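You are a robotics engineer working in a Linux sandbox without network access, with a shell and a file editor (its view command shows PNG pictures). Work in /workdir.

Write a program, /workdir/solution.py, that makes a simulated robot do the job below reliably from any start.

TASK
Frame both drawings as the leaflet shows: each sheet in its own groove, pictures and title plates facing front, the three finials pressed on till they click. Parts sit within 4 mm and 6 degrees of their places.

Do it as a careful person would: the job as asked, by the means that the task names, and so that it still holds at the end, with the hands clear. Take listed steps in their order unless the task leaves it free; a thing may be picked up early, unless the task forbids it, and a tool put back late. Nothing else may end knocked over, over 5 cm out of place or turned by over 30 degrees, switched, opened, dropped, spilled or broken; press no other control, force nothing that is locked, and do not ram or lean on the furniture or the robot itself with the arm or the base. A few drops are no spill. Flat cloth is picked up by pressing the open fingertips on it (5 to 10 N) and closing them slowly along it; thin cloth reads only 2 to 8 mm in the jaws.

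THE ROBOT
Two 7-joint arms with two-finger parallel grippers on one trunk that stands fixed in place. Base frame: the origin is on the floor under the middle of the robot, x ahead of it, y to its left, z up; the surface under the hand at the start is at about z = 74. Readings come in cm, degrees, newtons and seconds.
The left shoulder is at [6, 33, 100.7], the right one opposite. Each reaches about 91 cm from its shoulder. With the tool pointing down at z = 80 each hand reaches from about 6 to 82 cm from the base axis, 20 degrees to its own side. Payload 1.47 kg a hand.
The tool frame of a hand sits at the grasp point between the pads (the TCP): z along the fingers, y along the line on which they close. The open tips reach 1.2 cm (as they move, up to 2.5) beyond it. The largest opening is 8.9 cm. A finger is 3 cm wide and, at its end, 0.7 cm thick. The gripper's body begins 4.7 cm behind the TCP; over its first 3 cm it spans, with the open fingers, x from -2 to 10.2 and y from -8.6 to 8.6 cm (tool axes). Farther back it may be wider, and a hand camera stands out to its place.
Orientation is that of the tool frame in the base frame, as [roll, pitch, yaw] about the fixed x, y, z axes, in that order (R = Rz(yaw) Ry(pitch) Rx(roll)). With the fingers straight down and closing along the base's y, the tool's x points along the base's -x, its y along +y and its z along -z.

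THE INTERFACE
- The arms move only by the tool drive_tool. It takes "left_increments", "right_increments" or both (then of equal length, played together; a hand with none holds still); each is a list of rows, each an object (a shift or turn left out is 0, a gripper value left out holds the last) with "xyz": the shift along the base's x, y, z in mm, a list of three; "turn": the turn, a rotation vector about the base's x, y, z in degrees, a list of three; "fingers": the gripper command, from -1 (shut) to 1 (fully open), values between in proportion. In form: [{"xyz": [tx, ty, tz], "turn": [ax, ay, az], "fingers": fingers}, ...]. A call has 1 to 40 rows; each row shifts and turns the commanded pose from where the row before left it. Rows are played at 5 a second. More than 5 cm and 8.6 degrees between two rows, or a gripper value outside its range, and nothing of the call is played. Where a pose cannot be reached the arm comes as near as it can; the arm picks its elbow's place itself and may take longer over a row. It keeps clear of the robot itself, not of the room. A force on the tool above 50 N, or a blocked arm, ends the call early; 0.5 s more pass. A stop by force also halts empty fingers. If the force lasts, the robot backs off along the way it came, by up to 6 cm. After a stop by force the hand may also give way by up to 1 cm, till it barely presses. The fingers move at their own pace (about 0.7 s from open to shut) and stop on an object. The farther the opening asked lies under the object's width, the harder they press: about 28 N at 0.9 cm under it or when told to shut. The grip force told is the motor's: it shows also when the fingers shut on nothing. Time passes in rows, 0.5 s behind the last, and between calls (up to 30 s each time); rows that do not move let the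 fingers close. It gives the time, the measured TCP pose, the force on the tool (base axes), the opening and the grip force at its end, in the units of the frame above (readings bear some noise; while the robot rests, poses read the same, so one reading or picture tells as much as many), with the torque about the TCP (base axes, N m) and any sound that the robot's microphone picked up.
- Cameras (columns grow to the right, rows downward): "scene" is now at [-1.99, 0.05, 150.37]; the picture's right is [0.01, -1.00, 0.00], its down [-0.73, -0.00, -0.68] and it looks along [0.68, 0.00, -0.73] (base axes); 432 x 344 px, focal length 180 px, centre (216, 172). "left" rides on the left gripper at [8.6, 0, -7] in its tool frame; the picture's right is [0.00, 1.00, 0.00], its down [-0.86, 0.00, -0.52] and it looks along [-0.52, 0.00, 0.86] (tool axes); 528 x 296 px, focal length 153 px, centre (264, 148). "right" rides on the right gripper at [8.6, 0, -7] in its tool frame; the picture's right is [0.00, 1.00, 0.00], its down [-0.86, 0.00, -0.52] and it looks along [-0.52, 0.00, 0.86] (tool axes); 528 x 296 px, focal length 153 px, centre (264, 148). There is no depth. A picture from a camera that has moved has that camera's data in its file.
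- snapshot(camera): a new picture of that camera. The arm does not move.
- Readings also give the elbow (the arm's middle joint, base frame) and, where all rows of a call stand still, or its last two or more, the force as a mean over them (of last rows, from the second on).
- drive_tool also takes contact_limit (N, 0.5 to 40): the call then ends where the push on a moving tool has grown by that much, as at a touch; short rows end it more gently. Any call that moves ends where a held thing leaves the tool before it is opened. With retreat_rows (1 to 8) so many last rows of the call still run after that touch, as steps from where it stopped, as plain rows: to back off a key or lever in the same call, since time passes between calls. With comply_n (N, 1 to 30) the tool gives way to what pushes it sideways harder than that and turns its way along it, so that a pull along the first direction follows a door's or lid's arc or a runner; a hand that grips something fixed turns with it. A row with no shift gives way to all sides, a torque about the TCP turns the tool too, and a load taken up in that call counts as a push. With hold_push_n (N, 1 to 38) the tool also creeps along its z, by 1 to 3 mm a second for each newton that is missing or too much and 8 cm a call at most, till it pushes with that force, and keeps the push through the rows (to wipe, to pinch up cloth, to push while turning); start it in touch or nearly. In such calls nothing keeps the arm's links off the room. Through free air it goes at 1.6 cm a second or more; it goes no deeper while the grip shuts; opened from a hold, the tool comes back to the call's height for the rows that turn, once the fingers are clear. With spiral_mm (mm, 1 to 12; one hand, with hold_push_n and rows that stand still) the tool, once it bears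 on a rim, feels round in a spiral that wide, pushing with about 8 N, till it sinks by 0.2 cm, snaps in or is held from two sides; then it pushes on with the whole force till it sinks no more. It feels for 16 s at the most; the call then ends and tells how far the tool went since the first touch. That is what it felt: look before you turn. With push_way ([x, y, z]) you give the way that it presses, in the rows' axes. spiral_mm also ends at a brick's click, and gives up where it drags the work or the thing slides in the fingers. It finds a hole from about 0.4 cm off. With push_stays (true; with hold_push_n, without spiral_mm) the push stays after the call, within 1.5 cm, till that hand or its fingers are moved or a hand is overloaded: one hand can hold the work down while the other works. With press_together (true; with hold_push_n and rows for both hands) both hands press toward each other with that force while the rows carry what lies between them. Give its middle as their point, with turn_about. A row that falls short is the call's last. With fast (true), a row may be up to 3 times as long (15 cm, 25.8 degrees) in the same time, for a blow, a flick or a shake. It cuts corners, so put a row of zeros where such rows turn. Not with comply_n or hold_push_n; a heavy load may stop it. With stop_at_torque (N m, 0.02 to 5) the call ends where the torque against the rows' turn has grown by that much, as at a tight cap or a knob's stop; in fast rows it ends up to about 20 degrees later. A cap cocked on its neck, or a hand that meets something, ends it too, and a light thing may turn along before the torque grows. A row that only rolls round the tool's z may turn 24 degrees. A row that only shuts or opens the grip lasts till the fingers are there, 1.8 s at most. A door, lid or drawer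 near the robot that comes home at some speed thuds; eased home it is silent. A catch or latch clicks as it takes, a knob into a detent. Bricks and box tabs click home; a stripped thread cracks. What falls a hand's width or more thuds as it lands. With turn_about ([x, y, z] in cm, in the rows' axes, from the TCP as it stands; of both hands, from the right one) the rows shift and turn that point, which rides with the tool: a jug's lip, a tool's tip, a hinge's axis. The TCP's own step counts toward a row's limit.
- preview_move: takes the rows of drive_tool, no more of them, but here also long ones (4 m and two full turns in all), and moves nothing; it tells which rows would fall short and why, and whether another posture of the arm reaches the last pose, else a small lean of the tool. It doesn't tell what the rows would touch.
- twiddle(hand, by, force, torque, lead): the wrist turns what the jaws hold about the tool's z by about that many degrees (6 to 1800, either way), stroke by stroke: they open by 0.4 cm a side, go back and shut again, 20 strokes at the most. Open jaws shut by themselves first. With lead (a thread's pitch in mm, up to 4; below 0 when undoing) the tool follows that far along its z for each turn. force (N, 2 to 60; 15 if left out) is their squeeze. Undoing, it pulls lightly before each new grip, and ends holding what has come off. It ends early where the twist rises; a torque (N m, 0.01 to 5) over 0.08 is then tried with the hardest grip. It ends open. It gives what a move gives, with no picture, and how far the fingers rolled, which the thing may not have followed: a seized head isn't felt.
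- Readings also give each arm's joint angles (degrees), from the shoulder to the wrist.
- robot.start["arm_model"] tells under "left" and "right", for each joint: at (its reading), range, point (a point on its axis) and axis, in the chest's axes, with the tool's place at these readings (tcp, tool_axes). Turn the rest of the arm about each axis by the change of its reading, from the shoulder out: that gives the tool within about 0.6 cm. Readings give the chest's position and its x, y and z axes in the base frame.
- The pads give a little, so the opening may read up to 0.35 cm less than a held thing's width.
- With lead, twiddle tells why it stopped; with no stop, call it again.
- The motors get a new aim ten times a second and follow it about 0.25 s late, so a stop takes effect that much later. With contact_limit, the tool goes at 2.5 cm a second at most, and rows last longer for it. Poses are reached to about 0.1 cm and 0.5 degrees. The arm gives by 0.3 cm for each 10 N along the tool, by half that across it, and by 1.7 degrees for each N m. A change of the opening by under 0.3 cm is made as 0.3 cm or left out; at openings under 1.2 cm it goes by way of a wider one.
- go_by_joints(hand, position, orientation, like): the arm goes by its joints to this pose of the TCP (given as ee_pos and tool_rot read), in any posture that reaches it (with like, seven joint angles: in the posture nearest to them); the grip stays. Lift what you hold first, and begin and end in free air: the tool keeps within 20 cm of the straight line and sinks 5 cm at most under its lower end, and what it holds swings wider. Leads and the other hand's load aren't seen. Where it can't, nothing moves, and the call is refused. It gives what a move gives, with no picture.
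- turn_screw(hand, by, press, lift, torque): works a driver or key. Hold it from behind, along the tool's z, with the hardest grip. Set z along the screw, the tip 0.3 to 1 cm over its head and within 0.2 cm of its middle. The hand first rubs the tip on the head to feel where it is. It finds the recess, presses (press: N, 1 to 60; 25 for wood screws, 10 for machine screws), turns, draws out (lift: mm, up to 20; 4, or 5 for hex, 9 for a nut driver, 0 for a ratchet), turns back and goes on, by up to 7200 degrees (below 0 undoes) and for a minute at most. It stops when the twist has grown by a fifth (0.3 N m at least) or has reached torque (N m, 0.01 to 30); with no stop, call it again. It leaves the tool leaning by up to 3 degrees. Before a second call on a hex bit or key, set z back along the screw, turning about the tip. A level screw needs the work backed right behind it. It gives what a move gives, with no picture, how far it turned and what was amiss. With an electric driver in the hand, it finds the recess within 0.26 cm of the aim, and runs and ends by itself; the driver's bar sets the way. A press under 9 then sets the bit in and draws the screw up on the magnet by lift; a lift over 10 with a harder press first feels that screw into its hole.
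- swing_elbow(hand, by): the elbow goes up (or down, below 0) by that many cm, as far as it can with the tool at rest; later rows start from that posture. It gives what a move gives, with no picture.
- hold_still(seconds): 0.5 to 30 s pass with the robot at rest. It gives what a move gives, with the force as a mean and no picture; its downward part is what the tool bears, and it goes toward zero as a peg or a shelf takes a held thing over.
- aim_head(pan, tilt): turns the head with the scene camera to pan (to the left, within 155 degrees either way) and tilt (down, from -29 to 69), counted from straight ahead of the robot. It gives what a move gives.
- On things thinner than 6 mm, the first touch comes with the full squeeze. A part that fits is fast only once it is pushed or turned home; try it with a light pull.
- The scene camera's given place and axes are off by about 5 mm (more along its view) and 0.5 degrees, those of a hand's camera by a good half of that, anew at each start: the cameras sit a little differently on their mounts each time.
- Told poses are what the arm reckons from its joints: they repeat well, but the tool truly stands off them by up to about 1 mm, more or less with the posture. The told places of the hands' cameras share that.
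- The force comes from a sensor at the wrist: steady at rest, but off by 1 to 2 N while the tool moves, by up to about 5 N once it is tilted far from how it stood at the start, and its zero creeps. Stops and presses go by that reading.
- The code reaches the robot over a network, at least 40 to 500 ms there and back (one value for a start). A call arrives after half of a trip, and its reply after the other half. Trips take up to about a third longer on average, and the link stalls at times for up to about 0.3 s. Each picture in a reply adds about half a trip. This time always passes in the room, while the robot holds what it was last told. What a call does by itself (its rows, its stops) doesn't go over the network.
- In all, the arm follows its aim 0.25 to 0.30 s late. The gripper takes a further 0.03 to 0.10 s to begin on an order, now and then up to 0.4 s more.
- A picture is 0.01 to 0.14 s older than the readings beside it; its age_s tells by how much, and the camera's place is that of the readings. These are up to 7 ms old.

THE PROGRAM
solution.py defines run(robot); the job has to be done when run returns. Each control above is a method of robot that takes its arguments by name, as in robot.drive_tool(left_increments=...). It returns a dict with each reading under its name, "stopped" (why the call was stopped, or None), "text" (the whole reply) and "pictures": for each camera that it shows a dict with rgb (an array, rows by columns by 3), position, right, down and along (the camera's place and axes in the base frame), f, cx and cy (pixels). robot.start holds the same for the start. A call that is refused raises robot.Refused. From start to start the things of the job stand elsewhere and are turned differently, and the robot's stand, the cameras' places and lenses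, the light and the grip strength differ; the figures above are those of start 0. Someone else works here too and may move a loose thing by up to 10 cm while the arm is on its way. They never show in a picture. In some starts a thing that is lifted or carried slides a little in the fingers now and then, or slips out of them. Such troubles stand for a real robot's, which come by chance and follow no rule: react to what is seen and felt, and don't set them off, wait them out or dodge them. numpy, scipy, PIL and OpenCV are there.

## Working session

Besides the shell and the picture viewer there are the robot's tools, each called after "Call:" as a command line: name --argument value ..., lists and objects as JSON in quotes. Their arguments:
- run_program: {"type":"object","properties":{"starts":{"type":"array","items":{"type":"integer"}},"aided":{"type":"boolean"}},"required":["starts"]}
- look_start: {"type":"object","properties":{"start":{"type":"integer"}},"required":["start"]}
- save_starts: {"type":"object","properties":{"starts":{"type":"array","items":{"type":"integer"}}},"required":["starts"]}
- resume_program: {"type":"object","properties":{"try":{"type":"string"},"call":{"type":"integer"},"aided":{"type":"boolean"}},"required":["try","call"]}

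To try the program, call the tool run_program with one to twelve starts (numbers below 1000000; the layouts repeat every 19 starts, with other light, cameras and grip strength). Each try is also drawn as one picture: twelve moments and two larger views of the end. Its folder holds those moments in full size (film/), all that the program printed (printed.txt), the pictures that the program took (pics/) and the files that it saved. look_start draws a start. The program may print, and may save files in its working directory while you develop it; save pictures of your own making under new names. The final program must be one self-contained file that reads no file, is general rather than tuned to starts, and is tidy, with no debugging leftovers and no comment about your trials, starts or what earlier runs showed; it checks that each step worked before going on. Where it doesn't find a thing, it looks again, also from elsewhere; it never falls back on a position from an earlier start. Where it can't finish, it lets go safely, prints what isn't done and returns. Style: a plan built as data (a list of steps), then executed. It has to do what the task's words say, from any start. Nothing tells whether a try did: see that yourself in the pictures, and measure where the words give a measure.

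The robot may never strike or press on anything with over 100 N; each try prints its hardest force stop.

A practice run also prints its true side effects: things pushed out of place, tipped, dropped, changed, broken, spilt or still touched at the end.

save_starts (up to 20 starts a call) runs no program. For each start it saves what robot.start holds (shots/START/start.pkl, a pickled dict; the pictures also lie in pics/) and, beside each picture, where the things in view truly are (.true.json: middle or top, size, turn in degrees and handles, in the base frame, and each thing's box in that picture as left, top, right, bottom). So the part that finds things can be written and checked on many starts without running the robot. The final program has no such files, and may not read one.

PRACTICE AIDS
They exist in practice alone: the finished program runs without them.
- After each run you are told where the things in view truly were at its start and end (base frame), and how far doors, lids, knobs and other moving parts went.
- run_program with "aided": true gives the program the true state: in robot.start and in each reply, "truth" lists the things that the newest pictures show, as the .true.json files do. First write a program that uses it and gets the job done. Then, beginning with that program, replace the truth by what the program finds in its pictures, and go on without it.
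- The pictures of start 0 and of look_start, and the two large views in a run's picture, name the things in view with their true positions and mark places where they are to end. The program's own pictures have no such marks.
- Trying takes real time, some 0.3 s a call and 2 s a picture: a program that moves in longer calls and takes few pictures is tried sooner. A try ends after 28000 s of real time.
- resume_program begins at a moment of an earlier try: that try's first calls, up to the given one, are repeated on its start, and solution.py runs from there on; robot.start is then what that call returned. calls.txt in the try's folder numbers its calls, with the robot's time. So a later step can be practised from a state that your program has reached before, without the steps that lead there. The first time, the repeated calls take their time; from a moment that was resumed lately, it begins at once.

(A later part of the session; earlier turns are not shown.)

```bash
cd /workdir && cat src/i_find.py; cat dv.py devlog.py; cat t/cs.py t/s3.py t/q9.py
```

```text
# ---------------------------------------------------------------------------- finding parts

Sighting = namedtuple("Sighting", "pose merit")


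def home_of(shop, part):
    return shop.racks[part.side].pose @ part.home


def seat_of(shop, part):
    return shop.plinth.pose @ part.seat


def about_middle(shape, turn):
    return pose(shape.middle) @ turn @ pose(-shape.middle)


def underside(shape, at):
    return apply(at, shape.corners)[:, 2].min()


def settled(shop, part, at):
    """The pose, put right where the part nearly rests in one of its usual ways; else None."""
    up = at[2, :3]
    downs = [sign * rest[2, :3] for rest in part.kind.rests for sign in ((1,) if rest is SAME else (1, -1))]
    if part.kind is KNOB:
        downs = [Z, np.r_[np.sin(np.radians(85)) * unit(up[:2] + 1e-9), np.cos(np.radians(85))]]
    nearest = max(downs, key=lambda way: way @ up)
    change = about_middle(part.shape, pose(axes=Rotation.align_vectors([up], [nearest])[0].as_matrix()))
    if np.linalg.norm(apply(change, part.shape.corners) - part.shape.corners, axis=1).max() > 0.8:
        return None
    at = at @ change
    ground = shop.ground(apply(at, part.shape.filling))[:, 2].max()
    gap = underside(part.shape, at) - ground
    return moved(at, -gap * Z) if abs(gap) < 0.7 else None


def sight(shop, part, views, evidence, start):
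    """Fits a loose part to the views. Its merit, up to 1, tells how well edges and colour agree; glass needs less of both."""
    others, lever = shop.things(part), np.degrees(0.3 / part.shape.radius)
    power = 0.28 if part.kind is PANE else 0.5

    def fitted(at, spread, bonus):
        fit = fit_edges([(part.shape, SAME)], at, spread, views, others, pose(apply(at, part.shape.middle)))
        support, length = (np.array([fit.support, fit.length]) - evidence.borrowed(fit)).clip(0)
        edges = support / (length + 1e-3) * support / (support + 2) * (apply(fit.pose, part.shape.middle)[0] < TABLE_BACK - 2)
        sunk = max(TABLE - 0.15 - underside(part.shape, fit.pose), 0)
        return Sighting(fit.pose, bonus - 0.3 * sunk + (edges * evidence.overlap(Placed(part.shape, fit.pose))) ** power)

    free = fitted(start, [0.3] * 3 + [2 * lever] * 3, 0.0)
    rests = [settled(shop, part, at) for at in (free.pose, start)]
    resting = [fitted(at, [0.2, 0.2, 0.04, 0.2, 0.2, lever], 0.05) for at in rests if at is not None]
    return max([free] + resting, key=lambda seen: seen.merit)


def best_way_round(shop, part, views, evidence, at):
    """The best sighting near a pose, also with the part turned end for end and rolled over."""
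    turns = [SAME] if at[2, 2] > 0.9 else [SAME, spin(at[2, :3] * (1, 1, 0), 180)]
    if part.shape.flat:
        turns = [SAME, spin(Y, 90)]
    rolls = [SAME, spin(Z, 90)] if part.shape is POST else [SAME]
    starts = [at @ about_middle(part.shape, turn @ roll) for turn in turns for roll in rolls]
    return max((sight(shop, part, views, evidence, start) for start in starts), key=lambda seen: seen.merit)


def beneath(part, at):
    """Whether a lost part was last seen right over this pose, so that it may have dropped into it."""
    return part.last_seen is not None and np.linalg.norm(between(at, part.last_seen)[0][:2]) < 3 and apart(at, part.last_seen)[1] < 25


def hunt(shop, part, views, about=None, within=None):
    """The likeliest place of a loose part in the views, on the whole table or near a spot."""
    evidence, shape = Evidence(views, part.shape.colours[0], shop.things(part)), part.shape
    spots = shop.spots(min(1.0, shape.radius / 4), about, within)
    starts = [at for rest in part.kind.rests for at in evidence.sweep(shape, [rest], spots, 2)]
    tumble = np.r_[[shape.radius / 10] * 3, 8, 8, 8]
    tumbled = evidence.sweep(shape, part.kind.rests, spots + 0.4 * shape.radius * Z, 1) + starts[::2]
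    if shape.radius > 3:
        scattered = [evidence.improve(shape, at, 1.5 * tumble) for at in evidence.scatter(shape, spots, 16)]
        tumbled += evidence.choose(shape, np.array(scattered), 4)
    starts += [evidence.improve(shape, evidence.improve(shape, start, tumble), tumble / 2) for start in tumbled]
    starts += [at for at in (home_of(shop, part), seat_of(shop, part)) if beneath(part, at)]
    best = max((sight(shop, part, views, evidence, start) for start in starts), key=lambda seen: seen.merit)
    return max(best, best_way_round(shop, part, views, evidence, best.pose), key=lambda seen: seen.merit)


def presence(shop, part, views, at):
    """How well the views show the part at a pose: above 0.45 if it is there."""
    others = shop.things(part)
    fit = fit_edges([(part.shape, SAME)], at, [0.08, 0.08, 0.05, 1.2, 0.3, 0.5], views, others)
    if COLOURS[part.shape.colours[0]].faint:
        return fit.share + 0.15
    return fit.share + 0.2 * Evidence(views, part.shape.colours[0], others).on(part.shape.filling, fit.pose[None])[0]


def pieces_of(shop, body):
    return [(body.shape, SAME)] + [(part.shape, part.place) for part in shop.carried_by(body) if part.kind is not PANE]


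def refit(shop, body, views, start, spread, about=None, focus=np.inf):
    """Fits a rack or the plinth, with all that stands in it."""
    return fit_edges(pieces_of(shop, body), start, spread, views, shop.things(body, *shop.carried_by(body)), about, focus)


def find_stand(shop, body, views, spots, yaws):
    """Looks for a rack or the plinth on these spots of the table; tells whether it is there."""
    evidence = Evidence(views, body.shape.colours[0], shop.things(body, *shop.carried_by(body)))
    top, starts = PLINTH_TOP if body is shop.plinth else RACK_TOP, []
    for found in evidence.sweep(body.shape, [SAME], spots, 3, yaws):
        if body is shop.plinth:
            found = evidence.improve(body.shape, levelled(found, top), np.array([1, 1, 0, 0, 0, 4]))
            starts += [found, found @ HALF_TURN]
        else:
            starts += [levelled(found, top) @ shift(x, y) for x in (-2, 0, 2) for y in (-2, 0, 2)]
    fits = [refit(shop, body, views, start, [1, 1, 0.1, 0.1, 0.1, 3]) for start in starts]
    fit = max(fits, key=lambda fit: fit.support * fit.share)
    if body.known:
        kept = refit(shop, body, views, body.pose, [0.2, 0.2, 0.1, 0.1, 0.1, 0.5])
        if kept.support * kept.share > 0.85 * fit.support * fit.share:
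            return True
    if fit.share > 0.55:
        body.put(levelled(fit.pose, top))
        body.complaints = 0
    return fit.share > 0.55


def find_stands(shop):
    """Finds racks and plinth with the scene camera, turning the head where one does not show."""
    missing = shop.stands
    for aim in (None, (0, 55), (20, 50), (-20, 50)):
        if aim is not None:
            shop.link.call("aim_head", pan=aim[0], tilt=aim[1])
        views, spots = [shop.look("scene")], shop.spots(1.0)
        spots[:, 2] = TABLE
        for body in list(missing):
            sign = next((SIGNS[side] for side, one in shop.racks.items() if one is body), 0)
            if find_stand(shop, body, views, spots[sign * spots[:, 1] >= 10 * abs(sign)], (0,) if sign else range(0, 180, 12)):
                missing.remove(body)
        if not missing:
            return views[0]
    raise Trouble(f"the {missing[0].name} is not to be seen")


def anchor(shop, body, view, spot):
    """Puts a rack or the plinth where a close view has it, most exactly near a spot. Raises if it has been moved."""
    start = levelled(body.pose, PLINTH_TOP if body is shop.plinth else RACK_TOP)
    about = pose(spot, start[:3, :3])
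    fit = refit(shop, body, [view], start, [0.2, 0.2, 0.015, 0.04, 0.04, 0.6], about)
    if fit.length < 25:
        return fit
    if fit.share < 0.56:
        wide = refit(shop, body, [view], start, [0.8, 0.8, 0.015, 0.04, 0.04, 3.0], about)
        fit = wide if wide.share > fit.share + 0.08 else fit
    if fit.share < 0.52 - 0.08 * body.complaints:
        body.complaints += 1
        raise Trouble(f"the {body.name} is not where it was")
    body.put(refit(shop, body, [view], fit.pose, [0.15, 0.15, 0.05, 0.15, 0.15, 0.3], about, focus=8).pose)
    return fit


def stripes(view, others, at):
    """How strongly the +x face of a post at this pose shows grooves; None where the view does not tell."""
    across = np.arange(-2, 2, 0.1) * GROOVE_PITCH
    points = apply(at, corners([1.1], across, np.arange(1.5, 12.6, 1.0))).reshape(len(across), -1, 3)
    pixels, depth = view.project(points)
    seen = view.shows(pixels, depth).all(axis=0) & ~view.hidden(points[::13].reshape(-1, 3), others).reshape(4, -1).any(axis=0)
    seen &= unit(view.pose[:3, 3] - points[20, 5]) @ at[:3, 0] > 0.3
    seen &= np.linalg.norm(pixels[-1] - pixels[0], axis=1) > 11
    if seen.sum() < 3:
        return None
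    lightness = view.sample(view.tints[0], pixels[:, seen])
    lightness -= np.polynomial.polynomial.polyvander(across, 1) @ np.polynomial.polynomial.polyfit(across, lightness, 1)
    return float(np.abs((lightness * np.exp(2j * np.pi * across / GROOVE_PITCH)[:, None]).mean()))


def grooves_turned(shop, part, views):
    """Whether an end post has its grooves on the other side than thought; None where the views do not tell."""
    faces = [[stripes(view, shop.things(part), part.pose @ turn) for view in views] for turn in (SAME, HALF_TURN)]
    front, back = (max((value for value in face if value is not None), default=None) for face in faces)
    if front is not None and back is not None:
        return back > front
    if front is not None or back is not None:
        return front < 0.025 if back is None else back > 0.025
    return None


def ink(shop, part, views, at):
    """How much darker than its paper the front of a drawing at this pose is, on a grid; NaN where no view shows it."""
    points = apply(at, corners(np.linspace(-4.2, 4.2, 15), [-SHEET_THICKNESS / 2], np.linspace(2, 12, 18)))
    total, count = np.zeros(len(points)), np.zeros(len(points))
    for view in views:
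        pixels, depth = view.project(points)
        seen = view.shows(pixels, depth) & ~view.hidden(points, shop.things(part))
        if unit(points.mean(axis=0) - view.pose[:3, 3]) @ at[:3, 1] > 0.35 and seen.mean() > 0.5:
            lightness = view.sample(cv2.GaussianBlur(view.tints[0], (0, 0), 0.3 * view.focal / depth.mean()), pixels)
            total, count = total + seen * (np.median(lightness[seen]) - lightness), count + seen
    return total / np.where(count > 0, count, np.nan)


def lettering(shop, part, views, at):
    """For each view of the front of a plate at this pose, how much more it ripples where its title is than below that."""
    rows = np.r_[np.linspace(0.65, 1.25, 4), np.linspace(-0.45, 0.15, 4)]
    points = apply(at, corners(np.linspace(-2.3, 2.3, 38), [-0.15], rows))
    for view in views:
        pixels, depth = view.project(points)
        seen = view.shows(pixels, depth) & ~view.hidden(points, shop.things(part))
        if unit(points.mean(axis=0) - view.pose[:3, 3]) @ at[:3, 1] > 0.4 and view.focal > 3.5 * depth.mean() and seen.mean() > 0.8:
            lightness = view.sample(view.tints[0], pixels).reshape(-1, len(rows))
            ripple = np.median(np.abs(lightness - cv2.GaussianBlur(lightness, (1, 19), 3)), axis=0)
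            yield ripple[:4].mean() - ripple[4:].mean()


def resemblance(shop, part, views, at):
    """From -0.5 to 0.5, how well the views show the part's picture or title at this pose; 0 if they do not tell."""
    if part.picture is None:
        told = [*lettering(shop, part, views, at)]
        return np.clip(np.mean(told) / 0.02 - 0.17, -0.5, 0.5) if told else 0.0
    both = np.array([part.picture, ink(shop, part, views, at)])
    both = both[:, ~np.isnan(both).any(axis=0)]
    if both.shape[1] < 80:
        return 0.0
    (learnt, shared), (_, seen) = np.cov(both)
    return shared / np.sqrt(learnt * max(seen, 0.2 * learnt)) - 0.5


def right_way_round(shop, part, views, at, before):
    """Of the poses with the same outline, the one that is turned least from before, unless its face says otherwise.
    A plain sheet has its top at its higher end."""
    def merit(turned):
        told = resemblance(shop, part, views, turned) if part.faced else turned[2, 2]
        return told - 0.0005 * apart(turned, before)[1]

    turns = [SAME] + [about_middle(part.shape, spin(axis, 180)) for axis in (X, Y, Z) if part.shape.flat]
    return max((at @ turn for turn in turns), key=merit)


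def lodge(shop, part):
    """Where a loose part stands just as in its home or its seat, it is taken to be there.
    A plate may lean too far in its slot, so it is not taken to be seated."""
    places = [(shop.racks[part.side], part.home)] + [(shop.plinth, part.seat)] * (part.kind.name != "plate")
    for (carrier, place), turn in itertools.product(places, part.kind.alike):
        there = carrier.pose @ place @ turn
        tilt = np.degrees(np.arccos(min(there[:3, 2] @ part.pose[:3, 2], 1)))
        if np.linalg.norm(apply(there, part.shape.middle) - part.middle) < 0.4 and tilt < 6 and apart(there, part.pose)[1] < 15:
            part.put(there, carrier)


def folds_near(shop, part, views):
    """Points beside a part that the cloth on the table may take up."""
    outline = apply(part.pose, part.shape.corners)
    low, high = outline.min(axis=0) - 3, outline.max(axis=0) + 3
    points = corners(np.arange(low[0], high[0], 0.6), np.arange(low[1], high[1], 0.6), TABLE + np.arange(0.2, 5, 0.6))
    points = points[part.shape.distance(apply(inverse(part.pose), points)) > 0]
    return points[Evidence(views, "cloth", shop.things()).at(points) > 0.6]


def inspect(shop, part):
    """Looks at a loose part from several sides and notes how it lies; tells whether it was there."""
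    hand, used = shop.hands_for(part.middle)[0], []
    views = overview(shop, hand, part.middle, (0, 45)) if part.kind.name == "plate" else []
    for count in range(1, 6):
        tool = viewpoint(shop, hand, part, used, 15 + 0.8 * part.shape.radius)
        if tool is None:
            break
        used.append(tool)
        try:
            travel(shop, hand, tool, FULL_OPENING)
        except Trouble:
            continue
        views.append(shop.look(hand.side))
        if count >= 2 and len(views) >= 2:
            evidence = Evidence(views, part.shape.colours[0], shop.things(part))
            seen = best_way_round(shop, part, views, evidence, part.pose)
            if seen.merit < 0.72:
                seen = max(seen, hunt(shop, part, views, part.middle, 13), key=lambda one: one.merit)
            if seen.merit > 0.5:
                part.put(right_way_round(shop, part, views, seen.pose, part.pose))
                turned_over = grooves_turned(shop, part, views) if part.kind is END_POST else False
                if turned_over:
                    part.put(part.pose @ HALF_TURN)
                unread = part.faced and part.pose[2, 1] < 0.7 and resemblance(shop, part, views, part.pose) == 0
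                if turned_over is not None and seen.merit > 0.8 - 0.05 * count and not (unread and count < 5):
< truncated lines 285-355 >
...dth=200)
def rundir(s): return f'/workdir/runs/{"013" if s<10 else "014"}_start{s}'
def toolpose(last,side): return pose(last[side+'_ee_pos'],Rotation.from_euler('xyz',last[side+'_tool_rot'],degrees=True).as_matrix())
def loadview(f,cam):
    o=pickle.load(open(f,'rb')); last=o['last']
    scr=[Placed(gripper(last[s+'_opening']),toolpose(last,s)) for s in('left','right')]
    v=View(cam,o['pic'],scr); v.last=last; v.truth=o['truth']; v.file=f
    return v
def overlay(v,things,others=(),crop=None,sc=3,col='lime',at=None,label=None):
    l,t,r,b=crop or (0,0,*v.size)
    im=Image.fromarray(v.rgb.astype(np.uint8)).crop((l,t,r,b)).resize((int((r-l)*sc),int((b-t)*sc)),Image.BICUBIC); D=ImageDraw.Draw(im)
    for th in things:
        p=v.probe([th],[x for x in things if x is not th]+list(others),2)
        if p is None: continue
        for px,n,ln in zip(p.pixels,p.normals,p.lengths):
            d=n[::-1]*(-1,1)*ln*2.2; a=(px-d-(l,t))*sc; e=(px+d-(l,t))*sc
            D.line([*a,*e],fill=col)
    if label: D.text((3,3),label,fill='red')
    return im
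def side(ims,out='/workdir/tmp/m.png',cols=None):
    cols=cols or len(ims)
    w=max(i.width for i in ims);h=max(i.height for i in ims)
    W=Image.new('RGB',(cols*w,-(-len(ims)//cols)*h))
    for i,im in enumerate(ims): W.paste(im,((i%cols)*w,(i//cols)*h))
    W.save(out)
def truths(s):
    T={}
    for f in glob.glob(rundir(s)+'/*.pkl'):
        for t in pickle.load(open(f,'rb'))['truth']: T[(t['name'],tuple(t['centre']))]=t
    return list(T.values())
def true_rack(T,sign):
    t=[t for t in T if ('pot s' if sign>0 else 'leaf s') in t['name']][0]; b=[t for t in T if 'backing' in t['name'] and t['centre'][1]*sign>0][0]
    R=spin(Z,t['yaw']+90); return pose(np.array(t['centre'][:2]+[75.8])-apply(R,[-10.5,6*sign,0]),R[:3,:3])
def true_plinth(T):
    t=[t for t in T if 'plinth' in t['name']][0]; return pose(t['centre'][:2]+[76.4])@spin(Z,t['yaw'])
def restore(sh,st):
    B={b.name:b for b in [sh.leaflet,sh.plinth,*sh.racks.values(),*sh.parts.values()]}; B.update(sh.hands); B['rail']=B['top rail']
    for n,(pl,car,ls,*gr) in st['bodies'].items():
        B[n].gripped,B[n].doubt=(gr+[None,None])[:2]; B[n].place=pl; B[n].carrier=B.get(car); B[n].last_seen=ls
    for n,(o,w) in st['cams'].items(): sh.cameras[n].offset=o; sh.cameras[n].white=w
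    for n,p in st.get('pics',{}).items(): B[n].picture=p
    sh.cloth=[Placed(TUFT,p) for p in st.get('cloth',[])]
    for n,a in st['aims'].items(): sh.hands[n].aim=a
    if not sh.leaflet.known and all(b.known for b in sh.racks.values()): sh.leaflet.put(shift(max(b.middle[0] for b in sh.racks.values()) + 15.7, sh.midline, TABLE) @ spin(Y, 30) @ spin(Z, -90))
def rdir(r): return glob.glob(f'/workdir/runs/{r}')[0] if '_' in str(r) else glob.glob(f'/workdir/runs/{int(r):03d}_*')[0]
def replay(r,n,state=None):
    """shop as it was when view n was taken, and that view"""
    d=rdir(r); o=pickle.load(open(f'{d}/v{n:03d}.pkl','rb'))
    class Rb:
        start=pickle.load(open(f'{d}/start.pkl','rb'))
        class Refused(Exception): pass
        def preview_move(self,**k): return {}
        def snapshot(self,camera): return {'pictures':{camera:o['pic']}}
    sh=Shop(Rb()); sh.link.last=dict(o['last']); restore(sh,o['state']); v=sh.look(o['cam']); v.truth=o['truth']; v.n=n
    if state is not None: restore(sh,pickle.load(open(f'{d}/state_c{state}.pkl','rb')))
    return sh,v
def setpose(sh,h,g,q=None):
    q=h.rest if q is None else q
    l=sh.link.last; l[h.side+'_ee_pos']=g[:3,3]; l[h.side+'_tool_rot']=Rotation.from_matrix(g[:3,:3]).as_euler('xyz',degrees=True); l[h.side+'_joint angles']=q; h.aim=g
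def parked(sh):
    for h in sh.hands.values(): setpose(sh,h,h.park)
def raw(r,n,crop=None,sc=2):
    im=Image.fromarray(pickle.load(open(f'{rdir(r)}/v{n:03d}.pkl','rb'))['pic']['rgb'])
    if crop: im=im.crop(crop)
    im=im.resize((int(im.width*sc),int(im.height*sc)),Image.BICUBIC); ImageDraw.Draw(im).text((3,3),f'{r} v{n}',fill='red'); return im


# ---- dev logging
import pickle as _pk, time as _tm, traceback as _tb
np.set_printoptions(precision=2,suppress=True,linewidth=200)
_LOG=open('log.txt','w'); _N=[0,0]; _S=[None]
def _log(*a): _LOG.write(' '.join(map(str,a))+'\n'); _LOG.flush()
def _state(shop):
    def car(b): return None if b.carrier is None else getattr(b.carrier,'name',None) or b.carrier.side
    return {'bodies':{b.name:(b.place,car(b),getattr(b,'last_seen',None),getattr(b,'gripped',None),getattr(b,'doubt',None)) for b in [shop.plinth,shop.leaflet,*shop.racks.values(),*shop.parts.values()]},
            'pics':{n:p.picture for n,p in shop.parts.items()},'cloth':[t.pose for t in shop.cloth],'cams':{n:(c.offset,c.white) for n,c in shop.cameras.items()},'aims':{n:h.aim for n,h in shop.hands.items()}}
_call=Link.call
def _c(self,name,**k):
    _N[1]+=1; o=_call(self,name,**k); sd=k.get('hand') or ('left' if 'left_increments' in k else 'right'); rows=k.get(sd+'_increments',[])
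    _log(f"   c{_N[1]} t{o['t']:.1f} {name[:5]} {sd[0]} n{len(rows)}",o[sd+'_ee_pos'],'F',o[sd+'_contact_force'],'op',o[sd+'_opening'],(o['stopped'] or '')[:45],o.get('heard') or '')
    return o
Link.call=_c
_ask=Link.ask
def _a(self,name,**k):
    if name!='preview_move': return _ask(self,name,**k)
    _N[1]+=1; o=_ask(self,name,**k)
    if any('short' in x for x in o): _log(f'  PREVIEW c{_N[1]} n{len([*k.values()][0])}',o['text'][:200])
    return o
Link.ask=_a
def _look(self,name):
    _S[0]=self; got={}
    rb=self.link.robot
    class P:
        def snapshot(_,camera): got['o']=rb.snapshot(camera=camera); return got['o']
    self.link.robot=P()
    try: v=_look0(self,name)
    finally: self.link.robot=rb
    _N[0]+=1; _N[1]+=1; v.n=_N[0]; v.truth=got['o'].get('truth'); _T[0]=v.truth
    _pk.dump({'pic':got['o']['pictures'][name],'cam':name,'last':{k:x for k,x in self.link.last.items() if k not in('pictures','arm_model')},'truth':v.truth,'state':_state(self)},open(f'v{_N[0]:03d}.pkl','wb'))
    _log(f'   c{_N[1]} view {_N[0]} {name}'); return v
_look0=Shop.look; Shop.look=_look; _T=[None]
def _err(b):
    if not _T[0] or not b.known: return ''
    key={'drawing':'study','pane':'pane','plate':'plate','plinth':'plinth'}.get(getattr(getattr(b,'kind',None),'name','plinth'),getattr(getattr(b,'kind',None),'name',''))
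    m=b.middle if b.shape is not PLINTH else apply(b.pose,-1.2*Z); c=[t for t in _T[0] if key in t['name']]
    if not c: return ''
    t=min(c,key=lambda t:np.linalg.norm(m-t['centre'])); return f"err {m-t['centre']} yaw {wrap(bearing(b.pose[:3,0])-t['yaw']):.1f} tilt {t['tilt']}"
def _wrap(name,fmt):
    f=globals()[name]
    def g(*a,**k):
        t0=_tm.process_time(); pre=fmt(a,None,True) if fmt.__code__.co_argcount==3 else None
        try: r=f(*a,**k)
        except Trouble as e: _log(f' !{name}: {e}'); raise
        _log(f' {name}',fmt(a,r,pre) if fmt.__code__.co_argcount==3 else fmt(a,r),f'[{_tm.process_time()-t0:.1f}s]'); return r
    globals()[name]=g
_wrap('anchor',lambda a,r:f'{a[1].name} share {r.share:.2f} len {r.length:.0f} at {a[1].pose[:3,3]} {bearing(a[1].pose[:3,0]):.1f} '+(_err(a[1]) if a[1].shape is PLINTH else ''))
_wrap('presence',lambda a,r:f'{a[1].name} {r:.2f}')
_wrap('hunt',lambda a,r:f'{a[1].name} {r.merit:.2f} {apply(r.pose,a[1].shape.middle)} up {r.pose[2,:3]}')
_wrap('best_way_round',lambda a,r:f'{a[1].name} {r.merit:.2f} {apply(r.pose,a[1].shape.middle)} up {r.pose[2,:3]}')
_wrap('stripes',lambda a,r:f'{r}')
_wrap('inspect',lambda a,r:f'{a[1].name} {r} '+_err(a[1]))
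_wrap('find_stand',lambda a,r:f'{a[1].name} {r} '+(f'{a[1].pose[:3,3]} {bearing(a[1].pose[:3,0]):.1f}' if r else ''))
_wrap('learn_mount',lambda a,r:f'{untwist(a[1][0].camera.offset)}')
_wrap('best_slide',lambda a,r:r.hand and f'{r.hand.side} cost {r.cost:.0f} {"press" if r.hold.width else "push"} op {r.hold.opening} lean {lean(r.course[0]@r.hold.tool):.0f} by {between(r.course[0],r.course[-1])[0]}')
_wrap('choose_carry',lambda a,r:r is not None and f'{r.hand.side} cost {r.cost:.1f} hold {r.hold.cost} w {r.hold.width} cam {bearing(r.take[:3,0]):.0f} lean {lean(r.take):.0f} -> {bearing(r.leave[:3,0]):.0f} {lean(r.leave):.0f} {r.stopover}')
_wrap('best_lift',lambda a,r:f'{apply(a[2],a[1].shape.middle)} {r[0]:.1f} '+(f'{r[1].hand.side} pry {r[2].pried} lean {lean(r[2].path[1]):.0f}' if r[1] else ''))
_wrap('resemblance',lambda a,r:f'{r:.2f}')
_wrap('drag',lambda a,r:f'{a[1].middle} {bearing(a[1].pose[:3,2]):.0f}')
_wrap('measure',lambda a,r,pre:a[2].place.copy() if pre is True else f'{a[2].name} moved in tool {untwist(a[2].place@inverse(pre))} over seat {untwist(inverse(seat_of(a[0],a[2]))@a[2].pose)[:5]} '+_err(a[2]))
_attempt=attempt
def attempt(shop,step):
    _S[0]=shop
    if _FROM:
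        if step.words!=_FROM[0]: return True
        st=_pk.loads(_FROM.pop()); _FROM.clear()
        B={b.name:b for b in [shop.leaflet,shop.plinth,*shop.racks.values(),*shop.parts.values()]}; B.update(shop.hands); B['rail']=B['top rail']
        for n,(pl,car,ls,gr,*db) in st['bodies'].items(): B[n].place,B[n].carrier,B[n].last_seen,B[n].gripped,B[n].doubt=pl,B.get(car),ls,gr,(db or [None])[0]
        for n,(o,w) in st['cams'].items(): shop.cameras[n].offset,shop.cameras[n].white=o,w
        for n,p in st.get('pics',{}).items(): B[n].picture=p
        shop.cloth=[Placed(TUFT,p) for p in st.get('cloth',[])]
        for n,a in st['aims'].items(): shop.hands[n].aim=a
        if not shop.leaflet.known: shop.leaflet.put(shift(max(b.middle[0] for b in shop.racks.values()) + 15.7, shop.midline, TABLE) @ spin(Y, 30) @ spin(Z, -90))
    _log('STEP',step.words,f'c{_N[1]}'); _pk.dump(_state(shop),open(f'state_c{_N[1]}.pkl','wb'))
    ok=_attempt(shop,step); _log('DONE' if ok else 'FAILED',step.words)
    return ok or (_SKIP and 'post' not in step.words and 'kit' not in step.words and 'plinth' not in step.words)
_FROM=[]; _SKIP=False
_regain=regain
def regain(shop):
    _log(' REGAIN'); _regain(shop)
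_wrap('insert',lambda a,r:f'{a[2].name} height {height_over_seat(a[0],a[2]):.2f}')
_run=run
def run(robot):
    _pk.dump({k:v for k,v in robot.start.items() if k!='pictures'},open('start.pkl','wb'))
    try: _run(robot)
    except SystemExit: pass
    except Exception: print(_tb.format_exc()[-900:]); _log(_tb.format_exc())
    print('calls',_N[1],'views',_N[0],'cpu',round(_tm.process_time()))
_cs=check_seated
def check_seated(shop,hand,part):
    got=[]; lk=shop.look; shop.look=lambda n:(got.append(lk(n)),got[-1])[1]
    try: _cs(shop,hand,part)
    finally:
        del shop.look
        if got and part.known:
            at=part.pose; f=fit_edges([(part.shape,SAME)],at,[0.25,0.25,0.3,3,2,2] if part.shape.radius<5 else [0.2,0.2,0.3,1,0.5,1],got,shop.things(part),pose(part.middle))
            _log(f' seated {part.name} share {f.share:.2f} len {f.length:.0f} off {apply(inverse(at)@f.pose,part.shape.middle)-part.shape.middle} {apart(at,f.pose)[1]:.1f}')
exec(open('/workdir/dv.py').read())
import re
def cases(run,pat='.'):
    out=[]
    for d in sorted(glob.glob(f'/workdir/runs/{run}*')):
        L=open(d+'/log.txt').read().split('\n')
        for i,l in enumerate(L):
            m=re.match(r'RELEASED (.*?) \d',l)
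            if not m or not re.search(pat,m[1]): continue
            views=[];after=None;seen=False;ok=None;c=None
            for x in L[i+1:]:
                if x.startswith('STEP') and c is None: c=int(x.split()[-1][1:])
                v=re.match(r'   c\d+ view (\d+) (\w+)',x)
                if v and not seen and c is not None: views.append((int(v[1]),v[2]))
                if v and seen and after is None: after=int(v[1])
                if x.startswith(' inspect') and 'True' in x: seen=True
                if x.startswith(('DONE','FAILED')) and ok is None: ok=x.startswith('DONE')
                if ok is not None and (after or not seen): break
            out.append(dict(run=d.split('/')[-1],name=m[1],views=views,after=after,ok=ok,call=c))
    return out
def scene_of(c):
    sh,_=replay(c['run'],c['after'] or c['views'][-1][0]); parked(sh); return sh,sh.parts[c['name']]
def tile(c,k=1,w=110,h=80,sc=1.45):
    sh,p=scene_of(c); n=c['views'][min(k,len(c['views'])-1)][0]; v=replay(c['run'],n)[1]
    mid=p.middle if p.known else p.last_seen[:3,3]*(1,1,0)+77*Z
    x,y=np.clip(v.project(mid)[0],(w,h),v.size-(w,h)).astype(int)
    return overlay(v,[p.placed] if p.known else [],[],(x-w,y-h,x+w,y+h),sc,label=f"{c['run'][-2:]} {c['name']} {'ok' if c['ok'] else 'FAIL'}")
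def sheet_cases(pat='.'):
    for c in pickle.load(open('/workdir/tmp/sheetcases.pkl','rb')):
        tag=c['run'][-2:]+' '+c['name']
        if 'pose' in c and re.search(pat,tag):
            sh,_=replay(c['run'],c['views'][0][0]); parked(sh); p=sh.parts[c['name']]; p.put(c['pose']); yield tag,sh,p
def plan_view(sh,p,label='',extra=(),S=6,R=21):
    im=Image.new('RGB',(2*R*S,2*R*S),'white'); D=ImageDraw.Draw(im); m=p.middle
    px=lambda P:[tuple(q) for q in np.c_[R*S-(P[:,1]-m[1])*S,R*S-(P[:,0]-m[0])*S]]
    def poly(shape,at,**k):
        for so in shape.solids:
            P=apply(at,so.corners); D.polygon(px(P[ConvexHull(P[:,:2],qhull_options='QJ').vertices]),**k)
    for b in sh.stands: poly(*b.placed,fill='wheat')
    for t in sh.cloth: poly(*t,fill='lightblue')
    for t in sh.things(p,*sh.stands): poly(*t,fill='brown')
    poly(*p.placed,outline='blue')
    for t in extra: poly(*t,outline='red')
    P=apply(p.pose,corners((-5.4,5.4),(0,),(0,13.5)))
    for q,z in zip(px(P),P[:,2]): D.text(q,f'{z-74:.1f}',fill='black')
    D.text((2,2),label,fill='red'); return im
exec(open('/workdir/t/cs.py').read())
ims=[]
for tag,sh,p in sheet_cases(sys.argv[1] if sys.argv[1:] else '.'):
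    if abs(p.pose[2,1])<0.5 and choose_carry(sh,p): continue
    t0=time.time(); r=best_slide(sh,p)
    print(tag,r.hand and f'{r.hand.side} cost {r.cost:.0f} {"press" if r.hold.width else "push"} op {r.hold.opening} lean {lean(r.course[0]@r.hold.tool):.0f} by {between(r.course[0],r.course[-1])[0]} tip {underside(gripper(r.hold.opening),r.course[0]@r.hold.tool)-74:.1f}',f'{time.time()-t0:.0f}s',flush=True)
    if r.hand:
        g=gripper(r.hold.opening); tips=Shape(*[('b',g.solids[i]) for i in (0,3,8)])
        ims.append(plan_view(sh,p,tag,[Placed(p.shape,r.course[-1]),Placed(tips,r.course[0]@r.hold.tool)]))
side(ims,cols=5)
exec(open('/workdir/t/cs.py').read())
def show(tag,sh,p):
    t0=time.time(); r=best_slide(sh,p)
    print(tag,p.pose[2,:3],r.hand and f'{r.hand.side} cost {r.cost:.0f} {"press" if r.hold.width else "push"} op {r.hold.opening} lean {lean(r.course[0]@r.hold.tool):.0f} cam {bearing((r.course[0]@r.hold.tool)[:3,0]):.0f} by {between(r.course[0],r.course[-1])[0]} tip {underside(gripper(r.hold.opening),r.course[0]@r.hold.tool)-74:.1f}',f'{time.time()-t0:.0f}s',flush=True)
sh,_=replay('055_start75',48); parked(sh); p=sh.parts['right backing']; show('75',sh,p)
for tag,sh,p in sheet_cases('.'):
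    if 0.15<abs(p.pose[2,1])<0.6: print(bool(choose_carry(sh,p)),end=' '); show(tag,sh,p)
```

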